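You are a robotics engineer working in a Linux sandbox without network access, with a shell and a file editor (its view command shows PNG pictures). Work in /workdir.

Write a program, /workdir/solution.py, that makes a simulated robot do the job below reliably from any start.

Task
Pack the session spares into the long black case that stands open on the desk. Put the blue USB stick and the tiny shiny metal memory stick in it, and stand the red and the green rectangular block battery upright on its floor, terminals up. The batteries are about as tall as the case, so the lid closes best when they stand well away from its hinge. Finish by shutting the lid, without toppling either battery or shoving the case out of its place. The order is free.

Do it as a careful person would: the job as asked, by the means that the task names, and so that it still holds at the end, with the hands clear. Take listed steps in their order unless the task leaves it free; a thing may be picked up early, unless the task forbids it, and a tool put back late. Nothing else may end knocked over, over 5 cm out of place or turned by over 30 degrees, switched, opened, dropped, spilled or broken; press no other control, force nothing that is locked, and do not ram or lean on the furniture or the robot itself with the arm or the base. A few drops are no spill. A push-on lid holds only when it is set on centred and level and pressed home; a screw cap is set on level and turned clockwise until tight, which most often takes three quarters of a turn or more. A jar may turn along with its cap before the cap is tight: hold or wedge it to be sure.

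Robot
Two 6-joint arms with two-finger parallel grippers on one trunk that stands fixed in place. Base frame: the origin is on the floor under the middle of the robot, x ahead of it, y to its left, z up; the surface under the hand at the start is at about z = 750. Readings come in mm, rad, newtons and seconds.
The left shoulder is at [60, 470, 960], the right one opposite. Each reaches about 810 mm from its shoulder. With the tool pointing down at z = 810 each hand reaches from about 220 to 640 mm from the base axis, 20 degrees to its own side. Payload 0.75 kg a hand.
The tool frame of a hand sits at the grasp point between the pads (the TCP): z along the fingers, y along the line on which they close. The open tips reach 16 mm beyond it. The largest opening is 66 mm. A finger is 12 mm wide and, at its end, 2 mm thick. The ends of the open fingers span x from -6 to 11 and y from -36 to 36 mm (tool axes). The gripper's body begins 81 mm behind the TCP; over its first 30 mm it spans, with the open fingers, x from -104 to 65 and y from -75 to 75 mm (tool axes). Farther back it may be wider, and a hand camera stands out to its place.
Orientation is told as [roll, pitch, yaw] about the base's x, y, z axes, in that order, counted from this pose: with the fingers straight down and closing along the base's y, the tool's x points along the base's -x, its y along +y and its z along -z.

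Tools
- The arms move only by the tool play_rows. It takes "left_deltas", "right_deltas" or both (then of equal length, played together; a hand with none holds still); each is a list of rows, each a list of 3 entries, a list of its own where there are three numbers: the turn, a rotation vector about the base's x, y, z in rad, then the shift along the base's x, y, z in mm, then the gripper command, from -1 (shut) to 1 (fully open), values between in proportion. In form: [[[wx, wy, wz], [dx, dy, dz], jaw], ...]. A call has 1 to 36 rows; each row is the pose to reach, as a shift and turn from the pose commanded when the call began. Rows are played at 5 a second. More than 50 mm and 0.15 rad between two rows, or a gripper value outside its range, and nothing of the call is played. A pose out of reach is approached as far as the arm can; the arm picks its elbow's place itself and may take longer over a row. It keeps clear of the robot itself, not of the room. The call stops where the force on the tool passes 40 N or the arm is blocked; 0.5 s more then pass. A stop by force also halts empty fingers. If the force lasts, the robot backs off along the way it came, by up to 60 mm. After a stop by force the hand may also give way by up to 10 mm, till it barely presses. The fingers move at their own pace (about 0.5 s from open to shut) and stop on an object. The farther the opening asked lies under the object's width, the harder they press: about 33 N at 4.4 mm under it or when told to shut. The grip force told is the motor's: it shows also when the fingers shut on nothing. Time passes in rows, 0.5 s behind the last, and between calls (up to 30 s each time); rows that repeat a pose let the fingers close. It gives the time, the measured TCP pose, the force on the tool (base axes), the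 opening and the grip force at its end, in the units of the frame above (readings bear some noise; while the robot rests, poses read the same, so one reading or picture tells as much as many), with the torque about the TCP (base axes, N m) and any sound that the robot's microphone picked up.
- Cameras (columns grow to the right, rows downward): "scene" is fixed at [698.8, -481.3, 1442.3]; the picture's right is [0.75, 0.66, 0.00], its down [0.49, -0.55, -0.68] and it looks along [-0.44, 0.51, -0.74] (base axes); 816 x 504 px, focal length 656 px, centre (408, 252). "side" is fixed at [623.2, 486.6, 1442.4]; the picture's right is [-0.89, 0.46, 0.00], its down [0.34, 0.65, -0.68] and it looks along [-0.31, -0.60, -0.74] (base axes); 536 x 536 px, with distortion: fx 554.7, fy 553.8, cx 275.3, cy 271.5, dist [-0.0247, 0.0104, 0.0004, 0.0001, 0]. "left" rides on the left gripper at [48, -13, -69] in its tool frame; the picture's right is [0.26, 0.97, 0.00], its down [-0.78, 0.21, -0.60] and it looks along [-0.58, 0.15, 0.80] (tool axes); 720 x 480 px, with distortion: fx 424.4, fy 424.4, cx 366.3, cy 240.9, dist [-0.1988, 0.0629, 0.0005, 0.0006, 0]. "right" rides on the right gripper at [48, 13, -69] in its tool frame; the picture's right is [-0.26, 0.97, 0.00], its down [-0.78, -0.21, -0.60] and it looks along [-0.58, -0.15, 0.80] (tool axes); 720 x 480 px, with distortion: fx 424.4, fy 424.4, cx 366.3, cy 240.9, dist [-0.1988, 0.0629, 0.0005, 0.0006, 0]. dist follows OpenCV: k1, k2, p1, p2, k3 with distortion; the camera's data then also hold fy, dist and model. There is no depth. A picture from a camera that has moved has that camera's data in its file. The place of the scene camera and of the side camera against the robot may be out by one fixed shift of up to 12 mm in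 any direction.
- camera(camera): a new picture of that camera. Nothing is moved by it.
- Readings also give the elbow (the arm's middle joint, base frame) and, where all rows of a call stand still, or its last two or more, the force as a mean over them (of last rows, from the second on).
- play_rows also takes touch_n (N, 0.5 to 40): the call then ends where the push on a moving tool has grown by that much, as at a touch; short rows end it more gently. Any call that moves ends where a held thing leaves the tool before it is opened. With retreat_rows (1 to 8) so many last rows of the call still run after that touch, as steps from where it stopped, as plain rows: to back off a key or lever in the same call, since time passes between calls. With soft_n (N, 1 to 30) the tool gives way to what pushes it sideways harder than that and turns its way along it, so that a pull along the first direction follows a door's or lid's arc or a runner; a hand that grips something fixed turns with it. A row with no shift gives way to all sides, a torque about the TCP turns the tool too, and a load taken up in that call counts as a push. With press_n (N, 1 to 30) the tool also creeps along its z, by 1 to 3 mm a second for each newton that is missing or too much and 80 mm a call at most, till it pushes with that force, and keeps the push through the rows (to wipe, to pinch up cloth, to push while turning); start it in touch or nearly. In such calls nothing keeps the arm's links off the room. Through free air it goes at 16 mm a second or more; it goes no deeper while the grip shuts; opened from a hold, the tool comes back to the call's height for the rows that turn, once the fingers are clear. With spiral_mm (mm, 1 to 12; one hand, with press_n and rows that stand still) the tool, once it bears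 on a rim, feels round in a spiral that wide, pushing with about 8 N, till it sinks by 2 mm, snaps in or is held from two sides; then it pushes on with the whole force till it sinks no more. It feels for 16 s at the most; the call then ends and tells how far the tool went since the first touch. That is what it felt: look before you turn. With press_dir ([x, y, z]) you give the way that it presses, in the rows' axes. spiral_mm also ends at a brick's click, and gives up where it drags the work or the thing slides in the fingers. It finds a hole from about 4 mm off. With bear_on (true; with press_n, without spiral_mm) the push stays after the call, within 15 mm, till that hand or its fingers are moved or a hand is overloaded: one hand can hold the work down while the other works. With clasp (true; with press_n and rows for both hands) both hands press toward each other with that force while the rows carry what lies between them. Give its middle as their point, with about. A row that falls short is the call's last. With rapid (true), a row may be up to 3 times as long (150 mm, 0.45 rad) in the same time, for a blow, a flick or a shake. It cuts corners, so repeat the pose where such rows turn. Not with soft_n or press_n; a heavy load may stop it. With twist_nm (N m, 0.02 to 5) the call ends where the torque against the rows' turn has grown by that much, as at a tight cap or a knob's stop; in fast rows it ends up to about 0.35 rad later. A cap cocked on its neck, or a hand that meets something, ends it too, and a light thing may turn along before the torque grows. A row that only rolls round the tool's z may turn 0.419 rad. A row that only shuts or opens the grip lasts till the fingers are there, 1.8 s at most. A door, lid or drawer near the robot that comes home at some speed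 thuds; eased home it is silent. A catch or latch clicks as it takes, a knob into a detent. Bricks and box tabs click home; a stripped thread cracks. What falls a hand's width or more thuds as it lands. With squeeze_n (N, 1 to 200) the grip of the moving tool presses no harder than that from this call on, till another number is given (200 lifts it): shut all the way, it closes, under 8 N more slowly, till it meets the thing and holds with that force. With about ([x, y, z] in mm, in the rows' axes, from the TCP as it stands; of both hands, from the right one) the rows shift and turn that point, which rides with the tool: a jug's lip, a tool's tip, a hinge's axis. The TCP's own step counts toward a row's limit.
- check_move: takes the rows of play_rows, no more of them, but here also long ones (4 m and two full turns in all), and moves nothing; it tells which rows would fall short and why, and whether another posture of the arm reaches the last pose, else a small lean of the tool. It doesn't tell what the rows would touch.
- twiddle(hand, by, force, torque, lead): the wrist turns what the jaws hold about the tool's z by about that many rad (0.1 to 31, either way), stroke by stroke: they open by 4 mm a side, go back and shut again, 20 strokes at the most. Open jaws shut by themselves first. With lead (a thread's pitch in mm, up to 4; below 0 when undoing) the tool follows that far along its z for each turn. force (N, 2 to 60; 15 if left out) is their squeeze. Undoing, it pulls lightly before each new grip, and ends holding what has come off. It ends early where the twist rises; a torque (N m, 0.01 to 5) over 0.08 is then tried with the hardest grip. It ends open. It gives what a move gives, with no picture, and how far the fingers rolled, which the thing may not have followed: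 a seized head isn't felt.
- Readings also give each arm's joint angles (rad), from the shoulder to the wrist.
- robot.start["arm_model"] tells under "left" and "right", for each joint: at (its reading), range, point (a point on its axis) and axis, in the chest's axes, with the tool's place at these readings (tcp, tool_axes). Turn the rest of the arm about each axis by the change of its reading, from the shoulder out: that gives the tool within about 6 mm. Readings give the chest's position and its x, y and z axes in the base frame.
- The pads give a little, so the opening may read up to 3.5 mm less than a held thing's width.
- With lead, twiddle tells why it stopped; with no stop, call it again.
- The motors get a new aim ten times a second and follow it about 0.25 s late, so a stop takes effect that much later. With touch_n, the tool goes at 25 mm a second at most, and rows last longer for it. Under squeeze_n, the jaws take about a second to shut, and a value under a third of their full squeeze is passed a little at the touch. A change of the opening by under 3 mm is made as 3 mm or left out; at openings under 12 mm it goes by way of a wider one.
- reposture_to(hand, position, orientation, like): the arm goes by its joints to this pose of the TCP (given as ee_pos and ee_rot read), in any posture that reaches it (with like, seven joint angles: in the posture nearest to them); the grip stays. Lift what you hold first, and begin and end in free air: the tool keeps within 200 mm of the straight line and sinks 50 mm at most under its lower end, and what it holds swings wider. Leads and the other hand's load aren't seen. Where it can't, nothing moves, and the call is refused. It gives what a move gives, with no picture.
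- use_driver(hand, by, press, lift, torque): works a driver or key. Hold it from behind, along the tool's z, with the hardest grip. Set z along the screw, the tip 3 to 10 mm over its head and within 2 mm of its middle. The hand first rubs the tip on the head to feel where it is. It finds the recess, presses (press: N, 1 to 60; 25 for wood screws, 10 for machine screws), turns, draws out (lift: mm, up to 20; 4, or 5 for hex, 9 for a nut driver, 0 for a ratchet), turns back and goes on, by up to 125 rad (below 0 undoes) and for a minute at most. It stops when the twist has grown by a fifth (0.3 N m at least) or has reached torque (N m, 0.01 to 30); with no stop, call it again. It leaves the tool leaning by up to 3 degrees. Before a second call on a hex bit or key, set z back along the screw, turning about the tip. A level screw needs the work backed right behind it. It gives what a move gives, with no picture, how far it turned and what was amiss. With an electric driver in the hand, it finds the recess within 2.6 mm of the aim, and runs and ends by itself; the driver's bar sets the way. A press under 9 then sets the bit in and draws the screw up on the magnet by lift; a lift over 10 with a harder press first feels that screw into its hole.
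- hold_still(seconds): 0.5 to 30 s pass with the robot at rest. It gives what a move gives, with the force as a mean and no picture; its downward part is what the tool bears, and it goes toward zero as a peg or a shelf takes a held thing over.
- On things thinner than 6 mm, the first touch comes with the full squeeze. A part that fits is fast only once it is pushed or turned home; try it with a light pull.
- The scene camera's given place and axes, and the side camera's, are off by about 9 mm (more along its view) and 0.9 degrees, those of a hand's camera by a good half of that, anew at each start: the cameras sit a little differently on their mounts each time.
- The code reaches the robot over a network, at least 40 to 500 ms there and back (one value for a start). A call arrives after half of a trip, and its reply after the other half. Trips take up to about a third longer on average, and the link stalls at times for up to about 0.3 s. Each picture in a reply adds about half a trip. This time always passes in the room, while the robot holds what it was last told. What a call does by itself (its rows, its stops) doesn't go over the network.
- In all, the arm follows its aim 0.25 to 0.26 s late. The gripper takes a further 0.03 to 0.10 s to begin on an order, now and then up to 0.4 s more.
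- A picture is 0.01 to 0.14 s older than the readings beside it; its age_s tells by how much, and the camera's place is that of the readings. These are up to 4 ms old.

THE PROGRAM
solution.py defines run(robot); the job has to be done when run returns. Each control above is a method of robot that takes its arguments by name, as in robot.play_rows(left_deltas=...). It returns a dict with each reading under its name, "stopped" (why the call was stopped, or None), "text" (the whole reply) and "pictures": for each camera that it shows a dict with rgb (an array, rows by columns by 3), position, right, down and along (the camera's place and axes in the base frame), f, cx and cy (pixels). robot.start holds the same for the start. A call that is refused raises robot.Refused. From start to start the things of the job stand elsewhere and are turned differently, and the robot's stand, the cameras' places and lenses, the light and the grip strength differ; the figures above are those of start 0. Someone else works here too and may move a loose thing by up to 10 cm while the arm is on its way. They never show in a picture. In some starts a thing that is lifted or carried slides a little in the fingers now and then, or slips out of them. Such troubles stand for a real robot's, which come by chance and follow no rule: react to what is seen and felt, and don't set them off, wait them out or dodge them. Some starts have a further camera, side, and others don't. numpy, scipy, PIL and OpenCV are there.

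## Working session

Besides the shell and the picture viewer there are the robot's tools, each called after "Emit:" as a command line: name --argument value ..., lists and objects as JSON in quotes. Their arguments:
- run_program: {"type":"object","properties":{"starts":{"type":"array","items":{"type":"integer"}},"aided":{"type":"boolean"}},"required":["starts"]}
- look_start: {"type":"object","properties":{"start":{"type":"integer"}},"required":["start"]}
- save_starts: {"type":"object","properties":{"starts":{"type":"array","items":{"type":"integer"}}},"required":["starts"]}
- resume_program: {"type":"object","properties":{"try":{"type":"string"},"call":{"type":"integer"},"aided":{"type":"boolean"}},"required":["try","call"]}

Start 0 reads:
t: 0.0
left_ee_pos: [324.2, 142.6, 1032.2]
left_ee_rot: [0.009, 0.007, -0.002]
left_contact_force: [0.3, -1.4, 0.1]
left_wrist_torque: [0.04, 0.0, 0.0]
left_finger_gap: 65.9
left_gripper_force: 0.1
left_joint angles: [0.892, 0.218, 0.0, 1.379, 0.0, 1.557, 0.89]
left_elbow: [136.9, 373.8, 1240.0]
right_ee_pos: [333.8, -117.2, 999.0]
right_ee_rot: [-0.011, 0.007, 0.002]
right_contact_force: [0.2, -0.6, -0.3]
right_wrist_torque: [-0.04, 0.04, 0.02]
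right_finger_gap: 65.9
right_gripper_force: 0.0
right_joint angles: [0.911, 0.318, 0.0, 1.346, 0.0, 1.492, 0.908]
right_elbow: [152.0, -350.8, 1226.0]
chest position: [-0.1, -0.3, 960.0]
chest axes: [[1.0, 0.0, 0.0], [0.0, 1.0, 0.0], [0.0, 0.0, 1.0]]
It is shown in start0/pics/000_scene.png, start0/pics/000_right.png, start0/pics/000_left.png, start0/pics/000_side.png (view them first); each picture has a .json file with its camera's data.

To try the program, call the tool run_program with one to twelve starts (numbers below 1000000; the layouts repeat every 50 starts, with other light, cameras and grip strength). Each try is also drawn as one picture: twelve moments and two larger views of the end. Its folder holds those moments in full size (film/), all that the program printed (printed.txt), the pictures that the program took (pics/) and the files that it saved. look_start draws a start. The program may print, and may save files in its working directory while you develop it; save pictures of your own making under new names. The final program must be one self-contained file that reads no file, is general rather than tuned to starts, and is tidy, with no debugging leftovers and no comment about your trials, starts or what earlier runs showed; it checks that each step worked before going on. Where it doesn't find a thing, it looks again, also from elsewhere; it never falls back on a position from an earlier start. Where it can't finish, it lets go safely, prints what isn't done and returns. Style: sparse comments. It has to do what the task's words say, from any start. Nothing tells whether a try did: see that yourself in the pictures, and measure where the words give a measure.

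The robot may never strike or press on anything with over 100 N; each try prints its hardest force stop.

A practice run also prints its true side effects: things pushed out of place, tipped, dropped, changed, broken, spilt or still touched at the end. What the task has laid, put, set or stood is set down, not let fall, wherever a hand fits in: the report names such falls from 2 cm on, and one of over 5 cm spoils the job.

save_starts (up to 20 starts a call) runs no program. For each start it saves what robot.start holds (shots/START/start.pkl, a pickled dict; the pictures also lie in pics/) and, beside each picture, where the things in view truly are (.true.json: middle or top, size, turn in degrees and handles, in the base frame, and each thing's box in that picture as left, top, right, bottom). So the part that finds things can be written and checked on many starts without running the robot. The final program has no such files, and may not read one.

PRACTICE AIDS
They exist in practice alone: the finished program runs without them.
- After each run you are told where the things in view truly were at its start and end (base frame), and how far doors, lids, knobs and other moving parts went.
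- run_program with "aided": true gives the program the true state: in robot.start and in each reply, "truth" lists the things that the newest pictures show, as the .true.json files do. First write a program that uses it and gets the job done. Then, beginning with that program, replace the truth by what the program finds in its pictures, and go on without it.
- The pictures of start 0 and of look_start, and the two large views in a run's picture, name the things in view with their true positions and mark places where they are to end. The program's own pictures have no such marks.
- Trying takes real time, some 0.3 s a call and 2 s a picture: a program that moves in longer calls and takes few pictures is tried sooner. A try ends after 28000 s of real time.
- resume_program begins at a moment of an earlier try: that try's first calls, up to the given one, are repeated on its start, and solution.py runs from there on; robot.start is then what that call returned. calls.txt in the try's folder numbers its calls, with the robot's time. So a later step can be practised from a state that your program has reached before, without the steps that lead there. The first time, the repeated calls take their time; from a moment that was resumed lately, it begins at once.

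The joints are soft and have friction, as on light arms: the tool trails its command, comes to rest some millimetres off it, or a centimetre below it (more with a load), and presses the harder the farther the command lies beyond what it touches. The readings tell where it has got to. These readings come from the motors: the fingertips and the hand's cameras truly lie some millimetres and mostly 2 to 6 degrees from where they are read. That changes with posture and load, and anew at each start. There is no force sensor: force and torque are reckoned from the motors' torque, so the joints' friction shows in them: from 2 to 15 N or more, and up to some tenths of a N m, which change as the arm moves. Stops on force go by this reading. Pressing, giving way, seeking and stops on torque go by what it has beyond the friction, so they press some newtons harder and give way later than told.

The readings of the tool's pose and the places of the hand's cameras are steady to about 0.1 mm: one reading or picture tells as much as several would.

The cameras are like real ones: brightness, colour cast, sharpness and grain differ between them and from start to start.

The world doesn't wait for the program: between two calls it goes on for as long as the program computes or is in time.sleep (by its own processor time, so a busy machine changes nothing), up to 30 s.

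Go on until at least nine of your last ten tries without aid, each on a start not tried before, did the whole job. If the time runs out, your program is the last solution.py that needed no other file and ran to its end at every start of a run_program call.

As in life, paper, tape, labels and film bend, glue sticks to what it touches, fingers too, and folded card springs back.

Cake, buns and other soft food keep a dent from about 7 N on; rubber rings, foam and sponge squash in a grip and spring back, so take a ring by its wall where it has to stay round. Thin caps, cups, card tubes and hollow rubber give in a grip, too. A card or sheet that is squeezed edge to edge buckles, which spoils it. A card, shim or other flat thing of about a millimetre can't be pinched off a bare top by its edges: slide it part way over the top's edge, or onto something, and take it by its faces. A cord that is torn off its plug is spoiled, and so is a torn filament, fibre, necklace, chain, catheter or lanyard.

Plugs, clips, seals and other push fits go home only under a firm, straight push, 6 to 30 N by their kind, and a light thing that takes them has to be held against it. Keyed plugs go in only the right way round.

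```bash
cd /workdir; ls -laR . | head -50; cat start0/pics/*.json; nproc; free -g; python3 -c "import cv2, scipy, numpy; print(cv2.__version__, scipy.__version__, numpy.__version__)"; pip list 2>/dev/null
```

```text
.:
total 16
drwxr-xr-x  4 agent agent 4096 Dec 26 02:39 .
drwxr-xr-x 22 root  root  4096 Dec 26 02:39 ..
drwxr-xr-x  2 agent agent 4096 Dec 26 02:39 pics
drwxr-xr-x  3 agent agent 4096 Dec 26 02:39 start0

./pics:
total 8
drwxr-xr-x 2 agent agent 4096 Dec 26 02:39 .
drwxr-xr-x 4 agent agent 4096 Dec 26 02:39 ..

./start0:
total 12
drwxr-xr-x 3 agent agent 4096 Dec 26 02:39 .
drwxr-xr-x 4 agent agent 4096 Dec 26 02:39 ..
drwxr-xr-x 2 agent agent 4096 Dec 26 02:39 pics

./start0/pics:
total 1744
drwxr-xr-x 2 agent agent   4096 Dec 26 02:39 .
drwxr-xr-x 3 agent agent   4096 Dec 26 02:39 ..
-rw-r--r-- 1 agent agent    274 Jan  1  1970 000_left.json
-rw-r--r-- 1 agent agent 454136 Jan  1  1970 000_left.png
-rw-r--r-- 1 agent agent    277 Jan  1  1970 000_right.json
-rw-r--r-- 1 agent agent 407909 Jan  1  1970 000_right.png
-rw-r--r-- 1 agent agent    196 Jan  1  1970 000_scene.json
-rw-r--r-- 1 agent agent 512803 Jan  1  1970 000_scene.png
-rw-r--r-- 1 agent agent    274 Jan  1  1970 000_side.json
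-rw-r--r-- 1 agent agent 377293 Jan  1  1970 000_side.png
{"position": [276.4, 130.2, 1102.0], "right": [-0.2525, 0.9675, 0.0094], "down": [0.7811, 0.1981, 0.5922], "along": [0.5712, 0.1568, -0.8057], "f": 424.4, "cx": 366.3, "cy": 240.9, "fy": 424.4, "dist": [-0.1988, 0.0629, 0.0005, 0.0006, 0], "model": "radial", "age_s": 0.113}{"position": [285.5, -103.9, 1068.0], "right": [0.2561, 0.9665, -0.0133], "down": [0.7805, -0.1986, 0.5927], "along": [0.5703, -0.1622, -0.8053], "f": 424.4, "cx": 366.3, "cy": 240.9, "fy": 424.4, "dist": [-0.1988, 0.0629, 0.0005, 0.0006, 0], "model": "radial", "age_s": 0.085}{"position": [698.8, -481.3, 1442.3], "right": [0.7524, 0.6587, 0.0], "down": [0.4857, -0.5548, -0.6755], "along": [-0.4449, 0.5082, -0.7374], "f": 655.8, "cx": 408.0, "cy": 252.0, "age_s": 0.106}{"position": [623.2, 486.6, 1442.4], "right": [-0.8876, 0.4607, 0.0], "down": [0.3388, 0.6528, -0.6775], "along": [-0.3121, -0.6013, -0.7355], "f": 554.7, "cx": 275.3, "cy": 271.5, "fy": 553.8, "dist": [-0.0247, 0.0104, 0.0004, 0.0001, 0], "model": "radial", "age_s": 0.114}2
               total        used        free      shared  buff/cache   available
Mem:               3           0           3           0           0           3
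Swap:              0           0           0
4.12.0 1.16.1 2.3.5
```

View /workdir/start0/pics/000_scene.png

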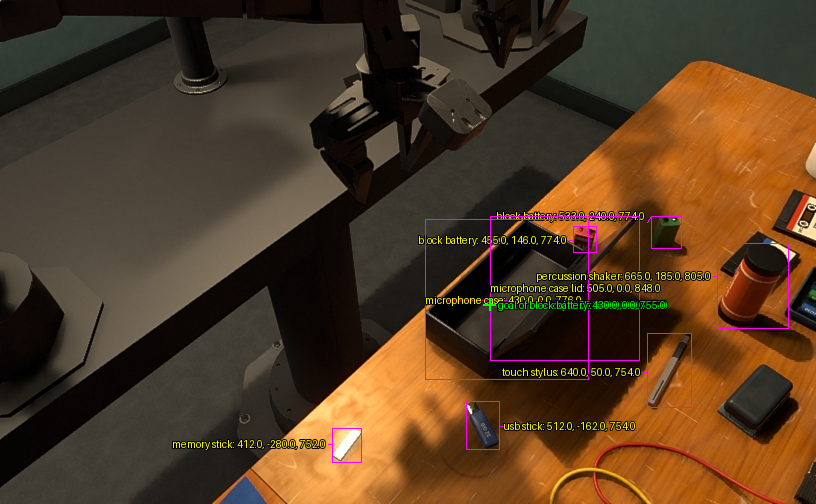

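View /workdir/start0/pics/000_right.png

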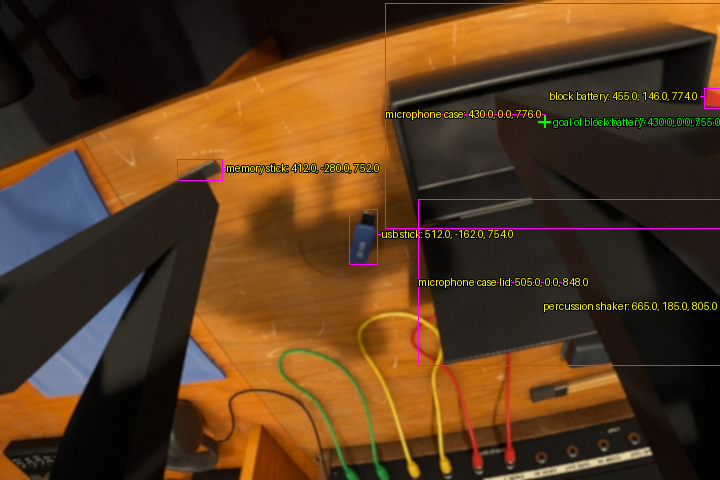

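View /workdir/start0/pics/000_left.png

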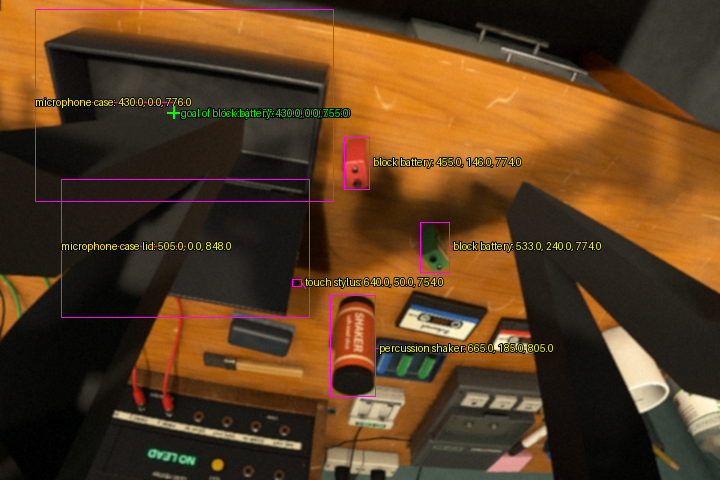

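View /workdir/start0/pics/000_side.png

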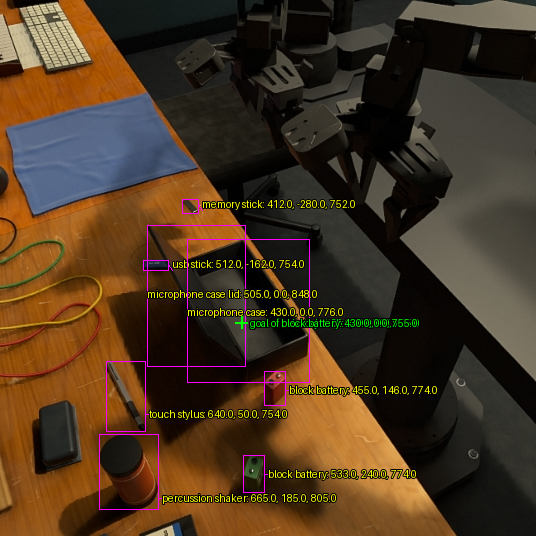

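Emit:
save_starts --starts '[0,1,2,3,4,5,6,7,8,9,10,11,12,13,14,15,16,17,18,19]'

```text
shots/0: start.pkl, pics/000_scene.true.json, pics/000_right.true.json, pics/000_left.true.json, pics/000_side.true.json
shots/1: start.pkl, pics/000_scene.true.json, pics/000_right.true.json, pics/000_left.true.json, pics/000_side.true.json
shots/2: start.pkl, pics/000_scene.true.json, pics/000_right.true.json, pics/000_left.true.json, pics/000_side.true.json
shots/3: start.pkl, pics/000_scene.true.json, pics/000_right.true.json, pics/000_left.true.json, pics/000_side.true.json
shots/4: start.pkl, pics/000_scene.true.json, pics/000_right.true.json, pics/000_left.true.json, pics/000_side.true.json
shots/5: start.pkl, pics/000_scene.true.json, pics/000_right.true.json, pics/000_left.true.json, pics/000_side.true.json
shots/6: start.pkl, pics/000_scene.true.json, pics/000_right.true.json, pics/000_left.true.json, pics/000_side.true.json
shots/7: start.pkl, pics/000_scene.true.json, pics/000_right.true.json, pics/000_left.true.json, pics/000_side.true.json
shots/8: start.pkl, pics/000_scene.true.json, pics/000_right.true.json, pics/000_left.true.json, pics/000_side.true.json
shots/9: start.pkl, pics/000_scene.true.json, pics/000_right.true.json, pics/000_left.true.json, pics/000_side.true.json
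shots/10: start.pkl, pics/000_scene.true.json, pics/000_right.true.json, pics/000_left.true.json, pics/000_side.true.json
shots/11: start.pkl, pics/000_scene.true.json, pics/000_right.true.json, pics/000_left.true.json, pics/000_side.true.json
shots/12: start.pkl, pics/000_scene.true.json, pics/000_right.true.json, pics/000_left.true.json, pics/000_side.true.json
shots/13: start.pkl, pics/000_scene.true.json, pics/000_right.true.json, pics/000_left.true.json, pics/000_side.true.json
shots/14: start.pkl, pics/000_scene.true.json, pics/000_right.true.json, pics/000_left.true.json, pics/000_side.true.json
shots/15: start.pkl, pics/000_scene.true.json, pics/000_right.true.json, pics/000_left.true.json, pics/000_side.true.json
shots/16: start.pkl, pics/000_scene.true.json, pics/000_right.true.json, pics/000_left.true.json, pics/000_side.true.json
shots/17: start.pkl, pics/000_scene.true.json, pics/000_right.true.json, pics/000_left.true.json, pics/000_side.true.json
shots/18: start.pkl, pics/000_scene.true.json, pics/000_right.true.json, pics/000_left.true.json, pics/000_side.true.json
shots/19: start.pkl, pics/000_scene.true.json, pics/000_right.true.json, pics/000_left.true.json, pics/000_side.true.json
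```

Emit:
save_starts --starts '[20,21,22,23,24,25,26,27,28,29,30,31,32,33,34,35,36,37,38,39]'

```text
shots/20: start.pkl, pics/000_scene.true.json, pics/000_right.true.json, pics/000_left.true.json, pics/000_side.true.json
shots/21: start.pkl, pics/000_scene.true.json, pics/000_right.true.json, pics/000_left.true.json, pics/000_side.true.json
shots/22: start.pkl, pics/000_scene.true.json, pics/000_right.true.json, pics/000_left.true.json, pics/000_side.true.json
shots/23: start.pkl, pics/000_scene.true.json, pics/000_right.true.json, pics/000_left.true.json, pics/000_side.true.json
shots/24: start.pkl, pics/000_scene.true.json, pics/000_right.true.json, pics/000_left.true.json, pics/000_side.true.json
shots/25: start.pkl, pics/000_scene.true.json, pics/000_right.true.json, pics/000_left.true.json, pics/000_side.true.json
shots/26: start.pkl, pics/000_scene.true.json, pics/000_right.true.json, pics/000_left.true.json, pics/000_side.true.json
shots/27: start.pkl, pics/000_scene.true.json, pics/000_right.true.json, pics/000_left.true.json, pics/000_side.true.json
shots/28: start.pkl, pics/000_scene.true.json, pics/000_right.true.json, pics/000_left.true.json, pics/000_side.true.json
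shots/29: start.pkl, pics/000_scene.true.json, pics/000_right.true.json, pics/000_left.true.json, pics/000_side.true.json
shots/30: start.pkl, pics/000_scene.true.json, pics/000_right.true.json, pics/000_left.true.json, pics/000_side.true.json
shots/31: start.pkl, pics/000_scene.true.json, pics/000_right.true.json, pics/000_left.true.json, pics/000_side.true.json
shots/32: start.pkl, pics/000_scene.true.json, pics/000_right.true.json, pics/000_left.true.json, pics/000_side.true.json
shots/33: start.pkl, pics/000_scene.true.json, pics/000_right.true.json, pics/000_left.true.json, pics/000_side.true.json
shots/34: start.pkl, pics/000_scene.true.json, pics/000_right.true.json, pics/000_left.true.json, pics/000_side.true.json
shots/35: start.pkl, pics/000_scene.true.json, pics/000_right.true.json, pics/000_left.true.json, pics/000_side.true.json
shots/36: start.pkl, pics/000_scene.true.json, pics/000_right.true.json, pics/000_left.true.json, pics/000_side.true.json
shots/37: start.pkl, pics/000_scene.true.json, pics/000_right.true.json, pics/000_left.true.json, pics/000_side.true.json
shots/38: start.pkl, pics/000_scene.true.json, pics/000_right.true.json, pics/000_left.true.json, pics/000_side.true.json
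shots/39: start.pkl, pics/000_scene.true.json, pics/000_right.true.json, pics/000_left.true.json, pics/000_side.true.json
```

```bash
cd /workdir; cat > tab.py <<'E'
import json,pickle,glob,sys,os
import numpy as np
for i in sorted(int(d) for d in os.listdir('shots')):
    s=pickle.load(open(f'shots/{i}/start.pkl','rb'))
    th={}
    for f in glob.glob(f'shots/{i}/pics/*.true.json'):
        for t in json.load(open(f))['things']:
            th[(t['name'],tuple(t.get('centre',t.get('top'))))]=t
    print(i,list(s['pictures']),s['chest position'],s['left_ee_pos'],s['right_ee_pos'],s['pictures']['scene']['position'],s['pictures']['scene']['rgb'].shape)
    for k in sorted(th):
        t=th[k]
        if 'inside' in k[0]: continue
        print('    ',k[0],k[1],t.get('size'),t.get('yaw'),t.get('tilt'),t.get('now',''),t.get('pivot',''))
E
python3 tab.py | head -130
```

```text
0 ['scene', 'right', 'left', 'side'] [-0.1, -0.3, 960.0] [324.2, 142.6, 1032.2] [333.8, -117.2, 999.0] [ 698.8 -481.3 1442.3] (504, 816, 3)
     block battery (455.0, 146.0, 774.0) [26.0, 18.0, 48.0] 19.0 0  
     block battery (533.0, 240.0, 774.0) [26.0, 18.0, 48.0] -134.0 0  
     memory stick (412.0, -280.0, 752.0) [40.0, 12.0, 5.0] 99.0 0  
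     microphone case (430.0, 0.0, 776.0) [220.0, 100.0, 52.0] -90.0 0  
     microphone case lid (505.0, 0.0, 848.0) None None None 115.0 [480.0, 0.0, 802.0]
     percussion shaker (665.0, 185.0, 805.0) [44.0, 44.0, 110.0] -90.0 0  
     touch stylus (640.0, 50.0, 754.0) [125.0, 10.0, 8.0] -85.0 0  
     usb stick (512.0, -162.0, 754.0) [58.0, 18.0, 9.0] 153.0 0  
1 ['scene', 'right', 'left', 'side'] [0.1, 0.1, 960.0] [324.7, 142.3, 1000.4] [333.5, -118.2, 1028.7] [ 625.4  507.8 1500.9] (504, 816, 3)
     block battery (414.0, 247.0, 774.0) [26.0, 18.0, 48.0] -137.0 0  
     block battery (615.0, 158.0, 774.0) [26.0, 18.0, 48.0] -10.0 0  
     memory stick (587.0, -253.0, 752.0) [40.0, 12.0, 5.0] 20.0 0  
     microphone case (480.0, 0.0, 776.0) [220.0, 100.0, 52.0] -90.0 0  
     microphone case lid (555.0, 0.0, 848.0) None None None 115.0 [530.0, 0.0, 802.0]
     percussion shaker (715.0, 185.0, 805.0) [44.0, 44.0, 110.0] -90.0 0  
     usb stick (443.0, -202.0, 754.0) [58.0, 18.0, 9.0] -78.0 0  
2 ['scene', 'right', 'left', 'side'] [0.1, 0.1, 959.9] [346.7, 69.7, 998.6] [355.6, -220.5, 1035.4] [ 620.1 -499.  1534.7] (504, 816, 3)
     block battery (463.0, 119.0, 774.0) [26.0, 18.0, 48.0] 111.0 0  
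     block battery (590.0, 90.0, 774.0) [26.0, 18.0, 48.0] 30.0 0  
     cassette (655.0, 240.0, 755.0) [100.0, 64.0, 11.0] -96.0 0  
     memory stick (525.0, -114.0, 752.0) [40.0, 12.0, 5.0] -121.0 0  
     microphone case (430.0, -50.0, 776.0) [220.0, 100.0, 52.0] -90.0 0  
     microphone case lid (505.0, -50.0, 848.0) None None None 115.0 [480.0, -50.0, 802.0]
     percussion shaker (665.0, 135.0, 805.0) [44.0, 44.0, 110.0] -90.0 0  
     touch stylus (640.0, -1.0, 754.0) [125.0, 10.0, 8.0] -85.0 0  
     usb stick (403.0, -369.0, 754.0) [58.0, 18.0, 9.0] 1.0 0  
3 ['scene', 'right', 'left', 'side'] [-0.0, -0.1, 960.0] [376.5, 181.2, 999.9] [334.9, -115.1, 999.2] [ 931.7 -107.9 1445.1] (504, 816, 3)
     block battery (372.0, 228.0, 774.0) [26.0, 18.0, 48.0] 94.0 0  
     block battery (565.0, 188.0, 774.0) [26.0, 18.0, 48.0] 3.0 0  
     cassette (655.0, 290.0, 755.0) [100.0, 64.0, 11.0] -96.0 0  
     cassette (670.0, 420.0, 755.0) [100.0, 64.0, 11.0] -86.0 0  
     memory stick (460.0, -312.0, 752.0) [40.0, 12.0, 5.0] -115.0 0  
     microphone case (430.0, 0.0, 776.0) [220.0, 100.0, 52.0] -90.0 0  
     microphone case lid (505.0, 0.0, 848.0) None None None 115.0 [480.0, 0.0, 802.0]
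     percussion shaker (665.0, 185.0, 805.0) [44.0, 44.0, 110.0] -90.0 0  
     rechargeable battery (750.0, 239.0, 761.0) [50.0, 14.0, 14.0] 0.0 11  
     screen cleaning pad (735.0, 70.0, 764.0) [85.0, 45.0, 28.0] -98.0 0  
     touch stylus (640.0, 50.0, 754.0) [125.0, 10.0, 8.0] -85.0 0  
     usb stick (473.0, -170.0, 754.0) [58.0, 18.0, 9.0] 60.0 0  
4 ['scene', 'right', 'left', 'side'] [0.1, 0.1, 960.2] [323.9, 145.2, 1021.8] [274.1, -95.5, 1073.4] [ 617.4 -447.2 1453.8] (504, 816, 3)
     block battery (386.0, 167.0, 774.0) [26.0, 18.0, 48.0] -138.0 0  
     block battery (472.0, 136.0, 774.0) [26.0, 18.0, 48.0] 62.0 0  
     cassette (605.0, 290.0, 755.0) [100.0, 64.0, 11.0] -96.0 0  
     memory stick (458.0, -223.0, 752.0) [40.0, 12.0, 5.0] -5.0 0  
     microphone case (380.0, 0.0, 776.0) [220.0, 100.0, 52.0] -90.0 0  
     microphone case lid (455.0, 0.0, 848.0) None None None 115.0 [430.0, 0.0, 802.0]
     percussion shaker (615.0, 185.0, 805.0) [44.0, 44.0, 110.0] -90.0 0  
     touch stylus (590.0, 50.0, 754.0) [125.0, 10.0, 8.0] -85.0 0  
     usb stick (404.0, -160.0, 754.0) [58.0, 18.0, 9.0] 173.0 0  
5 ['scene', 'right', 'left', 'side'] [-0.1, -0.1, 960.1] [321.4, 148.9, 1042.0] [380.4, -173.1, 999.5] [ 925.2 -276.3 1329.9] (504, 816, 3)
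     block battery (342.0, 163.0, 774.0) [26.0, 18.0, 48.0] 143.0 0  
     block battery (435.0, 150.0, 774.0) [26.0, 18.0, 48.0] 96.0 0  
     cassette (605.0, 290.0, 755.0) [100.0, 64.0, 11.0] -96.0 0  
     green patch lead (699.0, -266.0, 771.0) None None None  
     headphone lead (724.0, -352.0, 786.0) None None None  
     memory stick (499.0, -284.0, 752.0) [40.0, 12.0, 5.0] -99.0 0  
     microphone case (380.0, 0.0, 776.0) [220.0, 100.0, 52.0] -90.0 0  
     microphone case lid (455.0, 0.0, 848.0) None None None 115.0 [430.0, 0.0, 802.0]
     percussion shaker (615.0, 185.0, 805.0) [44.0, 44.0, 110.0] -90.0 0  
     red patch lead (688.0, -87.0, 769.0) None None None  
     touch stylus (590.0, 49.0, 754.0) [125.0, 10.0, 8.0] -85.0 0  
     usb stick (410.0, -332.0, 754.0) [58.0, 18.0, 9.0] 130.0 0  
     yellow patch lead (680.0, -164.0, 769.0) None None None  
6 ['scene', 'right', 'left', 'side'] [-0.1, -0.0, 960.0] [334.5, 116.5, 999.9] [270.9, -104.4, 1077.9] [ 877.9 -159.4 1424.4] (504, 816, 3)
     block battery (417.0, 145.0, 774.0) [26.0, 18.0, 48.0] 59.0 0  
     block battery (551.0, 89.0, 774.0) [26.0, 18.0, 48.0] 100.0 0  
     cassette (605.0, 290.0, 755.0) [100.0, 64.0, 11.0] -96.0 0  
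     memory stick (416.0, -329.0, 752.0) [40.0, 12.0, 5.0] 60.0 0  
     microphone case (380.0, 0.0, 776.0) [220.0, 100.0, 52.0] -90.0 0  
     microphone case lid (455.0, 0.0, 848.0) None None None 115.0 [430.0, 0.0, 802.0]
     percussion shaker (615.0, 185.0, 805.0) [44.0, 44.0, 110.0] -90.0 0  
     screen cleaning pad (685.0, 70.0, 764.0) [85.0, 45.0, 28.0] -98.0 0  
     touch stylus (590.0, 49.0, 754.0) [125.0, 10.0, 8.0] -85.0 0  
     usb stick (452.0, -206.0, 754.0) [58.0, 18.0, 9.0] 27.0 0  
7 ['scene', 'right', 'left', 'side'] [0.1, -0.0, 960.2] [280.8, 72.6, 1079.6] [306.1, -178.3, 1110.1] [ 631.9 -357.9 1522.6] (504, 816, 3)
     block battery (318.0, 142.0, 774.0) [26.0, 18.0, 48.0] -99.0 0  
     block battery (524.0, 94.0, 774.0) [26.0, 18.0, 48.0] -133.0 0  
     memory stick (431.0, -213.0, 752.0) [40.0, 12.0, 5.0] 50.0 0  
     microphone case (380.0, 0.0, 776.0) [220.0, 100.0, 52.0] -90.0 0  
     microphone case lid (455.0, 0.0, 848.0) None None None 115.0 [430.0, 0.0, 802.0]
     percussion shaker (615.0, 185.0, 805.0) [44.0, 44.0, 110.0] -90.0 0  
     touch stylus (590.0, 50.0, 754.0) [125.0, 10.0, 8.0] -85.0 0  
     usb stick (324.0, -273.0, 754.0) [58.0, 18.0, 9.0] -46.0 0  
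8 ['scene', 'right', 'left', 'side'] [0.1, 0.0, 960.0] [276.3, 90.1, 1053.1] [306.3, -179.2, 1082.0] [ 383.4 -581.  1417.2] (504, 816, 3)
     block battery (431.0, 197.0, 774.0) [26.0, 18.0, 48.0] 113.0 0  
     block battery (527.0, 93.0, 774.0) [26.0, 18.0, 48.0] 80.0 0  
     memory stick (391.0, -259.0, 752.0) [40.0, 12.0, 5.0] -45.0 0  
     microphone case (380.0, 0.0, 776.0) [220.0, 100.0, 52.0] -90.0 0  
     microphone case lid (455.0, 0.0, 848.0) None None None 115.0 [430.0, 0.0, 802.0]
     percussion shaker (615.0, 185.0, 805.0) [44.0, 44.0, 110.0] -90.0 0  
     touch stylus (590.0, 49.0, 754.0) [125.0, 10.0, 8.0] -85.0 0  
     usb stick (357.0, -188.0, 754.0) [58.0, 18.0, 9.0] 39.0 0  
9 ['scene', 'right', 'left', 'side'] [-0.1, 0.0, 959.9] [268.5, 110.7, 1087.1] [317.4, -158.1, 1056.0] [ 547.  -545.3 1437.1] (504, 816, 3)
     block battery (363.0, 219.0, 774.0) [26.0, 18.0, 48.0] 147.0 0  
     block battery (542.0, 179.0, 774.0) [26.0, 18.0, 48.0] -52.0 0  
     memory stick (403.0, -251.0, 752.0) [40.0, 12.0, 5.0] 76.0 0  
     microphone case (380.0, 0.0, 776.0) [220.0, 100.0, 52.0] -90.0 0  
     microphone case lid (455.0, 0.0, 848.0) None None None 115.0 [430.0, 0.0, 802.0]
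     usb stick (450.0, -164.0, 754.0) [58.0, 18.0, 9.0] -74.0 0  
10 ['scene', 'right', 'left', 'side'] [0.0, -0.0, 959.9] [328.8, 131.6, 1020.8] [352.1, -226.3, 1077.6] [ 841.   -16.4 1546.4] (504, 816, 3)
     block battery (455.0, 126.0, 774.0) [26.0, 18.0, 48.0] 26.0 0  
     block battery (597.0, 183.0, 774.0) [26.0, 18.0, 48.0] 43.0 0  
     memory stick (468.0, -259.0, 752.0) [40.0, 12.0, 5.0] -17.0 0  
     microphone case (480.0, -50.0, 776.0) [220.0, 100.0, 52.0] -90.0 0  
     microphone case lid (555.0, -50.0, 848.0) None None None 115.0 [530.0, -50.0, 802.0]
     percussion shaker (715.0, 135.0, 805.0) [44.0, 44.0, 110.0] -90.0 0  
     usb stick (431.0, -199.0, 754.0) [58.0, 18.0, 9.0] -8.0 0  
11 ['scene', 'right', 'left', 'side'] [-0.0, -0.1, 960.0] [329.0, 132.1, 1044.2] [334.6, -116.6, 1000.1] [ 529.4 -582.5 1464.1] (504, 816, 3)
     block battery (462.0, 145.0, 774.0) [26.0, 18.0, 48.0] -151.0 0  
     block battery (585.0, 99.0, 774.0) [26.0, 18.0, 48.0] -76.0 0  
     memory stick (408.0, -135.0, 752.0) [40.0, 12.0, 5.0] 18.0 0  
     microphone case (430.0, 0.0, 776.0) [220.0, 100.0, 52.0] -90.0 0  
     microphone case lid (505.0, 0.0, 848.0) None None None 115.0 [480.0, 0.0, 802.0]
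     percussion shaker (665.0, 185.0, 805.0) [44.0, 44.0, 110.0] -90.0 0  
     touch stylus (640.0, 50.0, 754.0) [125.0, 10.0, 8.0] -85.0 0  
     usb stick (574.0, -227.0, 754.0) [58.0, 18.0, 9.0] -159.0 0  
12 ['scene', 'right', 'left', 'side'] [0.0, 0.1, 960.0] [344.1, 83.8, 999.1] [361.9, -210.3, 1057.9] [1134.8 -350.3 1693.9] (504, 816, 3)
     block battery (463.0, 179.0, 774.0) [26.0, 18.0, 48.0] -10.0 0  
     block battery (522.0, 145.0, 774.0) [26.0, 18.0, 48.0] -171.0 0  
     memory stick (597.0, -203.0, 752.0) [40.0, 12.0, 5.0] 121.0 0  
     microphone case (480.0, -50.0, 776.0) [220.0, 100.0, 52.0] -90.0 0  
     microphone case lid (555.0, -50.0, 848.0) None None None 115.0 [530.0, -50.0, 802.0]
     percussion shaker (715.0, 135.0, 805.0) [44.0, 44.0, 110.0] -90.0 0  
     touch stylus (690.0, -1.0, 754.0) [125.0, 10.0, 8.0] -85.0 0  
     usb stick (427.0, -337.0, 754.0) [58.0, 18.0, 9.0] 169.0 0  
13 ['scene', 'right', 'left', 'side'] [-0.0, 0.1, 959.9] [375.6, 183.9, 1000.1] [341.0, -96.6, 1046.1] [ 929.1  -64.6 1394.7] (504, 816, 3)
     block battery (420.0, 219.0, 774.0) [26.0, 18.0, 48.0] 11.0 0  
     block battery (510.0, 239.0, 774.0) [26.0, 18.0, 48.0] 129.0 0  
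     cassette (655.0, 290.0, 755.0) [100.0, 64.0, 11.0] -96.0 0  Traceback (most recent call last):
  File "/workdir/tab.py", line 9, in <module>
    print(i,list(s['pictures']),s['chest position'],s['left_ee_pos'],s['right_ee_pos'],s['pictures']['scene']['position'],s['pictures']['scene']['rgb'].shape)
    ~~~~~^^^^^^^^^^^^^^^^^^^^^^^^^^^^^^^^^^^^^^^^^^^^^^^^^^^^^^^^^^^^^^^^^^^^^^^^^^^^^^^^^^^^^^^^^^^^^^^^^^^^^^^^^^^^^^^^^^^^^^^^^^^^^^^^^^^^^^^^^^^^^^^^^^^^^
BrokenPipeError: [Errno 32] Broken pipe
```

```bash
cd /workdir; mkdir -p dev; cat > mont.py <<'E'
import pickle,sys,cv2,numpy as np
cam=sys.argv[1]; ids=[int(a) for a in sys.argv[3:]]; 
ims=[]
for i in ids:
    s=pickle.load(open(f'shots/{i}/start.pkl','rb'))
    im=s['pictures'][cam]['rgb'][:,:,::-1].copy()
    cv2.putText(im,str(i),(5,25),0,0.9,(0,255,255),2)
    ims.append(im)
n=int(sys.argv[2])
while len(ims)%n: ims.append(ims[0]*0)
cv2.imwrite('dev/m.png',np.vstack([np.hstack(ims[k:k+n]) for k in range(0,len(ims),n)]))
E
python3 mont.py scene 2 1 2 3 4 5 6; cp dev/m.png dev/m1.png; python3 mont.py scene 2 7 8 9 10 11 12;  cp dev/m.png dev/m2.png
python3 - <<'E'
import json,glob,os,numpy as np
for i in range(40):
    th={}
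    for f in glob.glob(f'/workdir/shots/{i}/pics/*.true.json'):
        for t in json.load(open(f))['things']:
            th[(t['name'],tuple(t.get('centre',t.get('top'))))]=t
    c=[k[1] for k in th if k[0]=='microphone case'][0]
    out=f"{i} case {c[:2]} {[t['yaw'] for k,t in th.items() if k[0]=='microphone case']} lid {[t['now'] for k,t in th.items() if k[0]=='microphone case lid']}"
    for k in sorted(th):
        if k[0] in('block battery','memory stick','usb stick'):
            out+=f" {k[0][:3]}({k[1][0]-c[0]:.0f},{k[1][1]-c[1]:.0f},{k[1][2]:.0f},{th[k]['yaw']:.0f})"
    print(out)
E
```

```text
0 case (430.0, 0.0) [-90.0] lid [115.0] blo(25,146,774,19) blo(103,240,774,-134) mem(-18,-280,752,99) usb(82,-162,754,153)
1 case (480.0, 0.0) [-90.0] lid [115.0] blo(-66,247,774,-137) blo(135,158,774,-10) mem(107,-253,752,20) usb(-37,-202,754,-78)
2 case (430.0, -50.0) [-90.0] lid [115.0] blo(33,169,774,111) blo(160,140,774,30) mem(95,-64,752,-121) usb(-27,-319,754,1)
3 case (430.0, 0.0) [-90.0] lid [115.0] blo(-58,228,774,94) blo(135,188,774,3) mem(30,-312,752,-115) usb(43,-170,754,60)
4 case (380.0, 0.0) [-90.0] lid [115.0] blo(6,167,774,-138) blo(92,136,774,62) mem(78,-223,752,-5) usb(24,-160,754,173)
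5 case (380.0, 0.0) [-90.0] lid [115.0] blo(-38,163,774,143) blo(55,150,774,96) mem(119,-284,752,-99) usb(30,-332,754,130)
6 case (380.0, 0.0) [-90.0] lid [115.0] blo(37,145,774,59) blo(171,89,774,100) mem(36,-329,752,60) usb(72,-206,754,27)
7 case (380.0, 0.0) [-90.0] lid [115.0] blo(-62,142,774,-99) blo(144,94,774,-133) mem(51,-213,752,50) usb(-56,-273,754,-46)
8 case (380.0, 0.0) [-90.0] lid [115.0] blo(51,197,774,113) blo(147,93,774,80) mem(11,-259,752,-45) usb(-23,-188,754,39)
9 case (380.0, 0.0) [-90.0] lid [115.0] blo(-17,219,774,147) blo(162,179,774,-52) mem(23,-251,752,76) usb(70,-164,754,-74)
10 case (480.0, -50.0) [-90.0] lid [115.0] blo(-25,176,774,26) blo(117,233,774,43) mem(-12,-209,752,-17) usb(-49,-149,754,-8)
11 case (430.0, 0.0) [-90.0] lid [115.0] blo(32,145,774,-151) blo(155,99,774,-76) mem(-22,-135,752,18) usb(144,-227,754,-159)
12 case (480.0, -50.0) [-90.0] lid [115.0] blo(-17,229,774,-10) blo(42,195,774,-171) mem(117,-153,752,121) usb(-53,-287,754,169)
13 case (430.0, 0.0) [-90.0] lid [115.0] blo(-10,219,774,11) blo(80,239,774,129) mem(103,-59,752,-102) usb(-45,-244,754,114)
14 case (380.0, 0.0) [-90.0] lid [115.0] blo(-65,158,774,-170) blo(88,144,774,-65) mem(175,-306,752,111) usb(-52,-167,754,93)
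15 case (380.0, 0.0) [-90.0] lid [115.0] blo(-15,228,774,42) blo(77,209,774,-141) mem(83,-271,752,-9) usb(19,-157,754,78)
16 case (380.0, 0.0) [-90.0] lid [115.0] blo(-4,171,774,102) blo(74,221,774,165) mem(106,-132,752,-56) usb(-6,-219,754,160)
17 case (430.0, 0.0) [-90.0] lid [115.0] blo(-43,170,774,-32) blo(96,135,774,34) mem(127,-167,752,-132) usb(18,-189,754,65)
18 case (480.0, 0.0) [-90.0] lid [115.0] blo(-66,223,774,68) blo(51,183,774,-81) mem(100,-188,752,-103) usb(119,-126,754,-163)
19 case (430.0, 0.0) [-90.0] lid [115.0] blo(-22,206,774,-163) blo(127,164,774,47) mem(164,-279,752,125) usb(-53,-220,754,-36)
20 case (480.0, 0.0) [-90.0] lid [115.0] blo(6,158,774,-71) blo(66,230,774,108) mem(105,-313,752,-69) usb(-31,-156,754,140)
21 case (430.0, -50.0) [-90.0] lid [115.0] blo(14,219,774,-137) blo(146,175,774,-83) mem(138,-239,752,-114) usb(-13,-283,754,-159)
22 case (430.0, -50.0) [-90.0] lid [115.0] blo(-54,133,774,172) blo(19,245,774,-19) mem(124,-112,752,-176) usb(-22,-213,754,1)
23 case (480.0, -50.0) [-90.0] lid [115.0] blo(2,223,774,-151) blo(27,179,774,59) mem(93,-59,752,-138) usb(-12,-305,754,80)
24 case (430.0, 0.0) [-90.0] lid [115.0] blo(-51,212,774,-114) blo(99,162,774,-56) mem(-54,-227,752,96) usb(113,-199,754,0)
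25 case (430.0, 0.0) [-90.0] lid [115.0] blo(-19,192,774,21) blo(156,113,774,26) mem(-39,-145,752,145) usb(115,-266,754,-129)
26 case (430.0, -50.0) [-90.0] lid [115.0] blo(-62,233,774,-150) blo(38,249,774,-97) mem(95,-313,752,-151) usb(-42,-141,754,14)
27 case (430.0, -50.0) [-90.0] lid [115.0] blo(-25,222,774,88) blo(133,146,774,-72) mem(84,-102,752,119) usb(95,-257,754,47)
28 case (380.0, 0.0) [-90.0] lid [115.0] blo(-45,244,774,-111) blo(36,175,774,84) mem(31,-270,752,88) usb(66,-205,754,100)
29 case (430.0, 0.0) [-90.0] lid [115.0] blo(27,177,774,-86) blo(137,132,774,130) mem(21,-291,752,64) usb(134,-133,754,-80)
30 case (480.0, -50.0) [-90.0] lid [115.0] blo(-59,159,774,-162) blo(34,135,774,-18) mem(84,-135,752,-22) usb(-10,-242,754,98)
31 case (280.0, 50.0) [-90.0] lid [115.0] blo(-1,154,774,-72) blo(169,169,774,-133) mem(54,-269,752,-40) usb(100,-132,754,178)
32 case (480.0, 0.0) [-90.0] lid [115.0] blo(-61,152,774,4) blo(70,241,774,20) mem(144,-172,752,74) usb(46,-270,754,97)
33 case (480.0, 0.0) [-90.0] lid [115.0] blo(2,182,774,150) blo(104,180,774,21) mem(74,-256,752,96) usb(26,-340,754,-168)
34 case (430.0, 0.0) [-90.0] lid [115.0] blo(32,181,774,111) blo(143,191,774,-26) mem(55,-229,752,-108) usb(1,-256,754,-94)
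35 case (480.0, 0.0) [-90.0] lid [115.0] blo(16,160,774,-87) blo(86,149,774,45) mem(39,-327,752,-123) usb(16,-198,754,-66)
36 case (380.0, 0.0) [-90.0] lid [115.0] blo(41,157,774,61) blo(122,100,774,90) mem(96,-258,752,-51) usb(125,-171,754,101)
37 case (430.0, 0.0) [-90.0] lid [115.0] blo(-47,212,774,-2) blo(103,222,774,-132) mem(91,-255,752,76) usb(28,-278,754,-130)
38 case (480.0, 0.0) [-90.0] lid [115.0] blo(27,238,774,151) blo(71,140,774,3) mem(122,-123,752,-86) usb(7,-222,754,146)
39 case (430.0, 0.0) [-90.0] lid [115.0] blo(36,160,774,61) blo(58,217,774,-171) mem(26,-157,752,-9) usb(70,-316,754,60)
```

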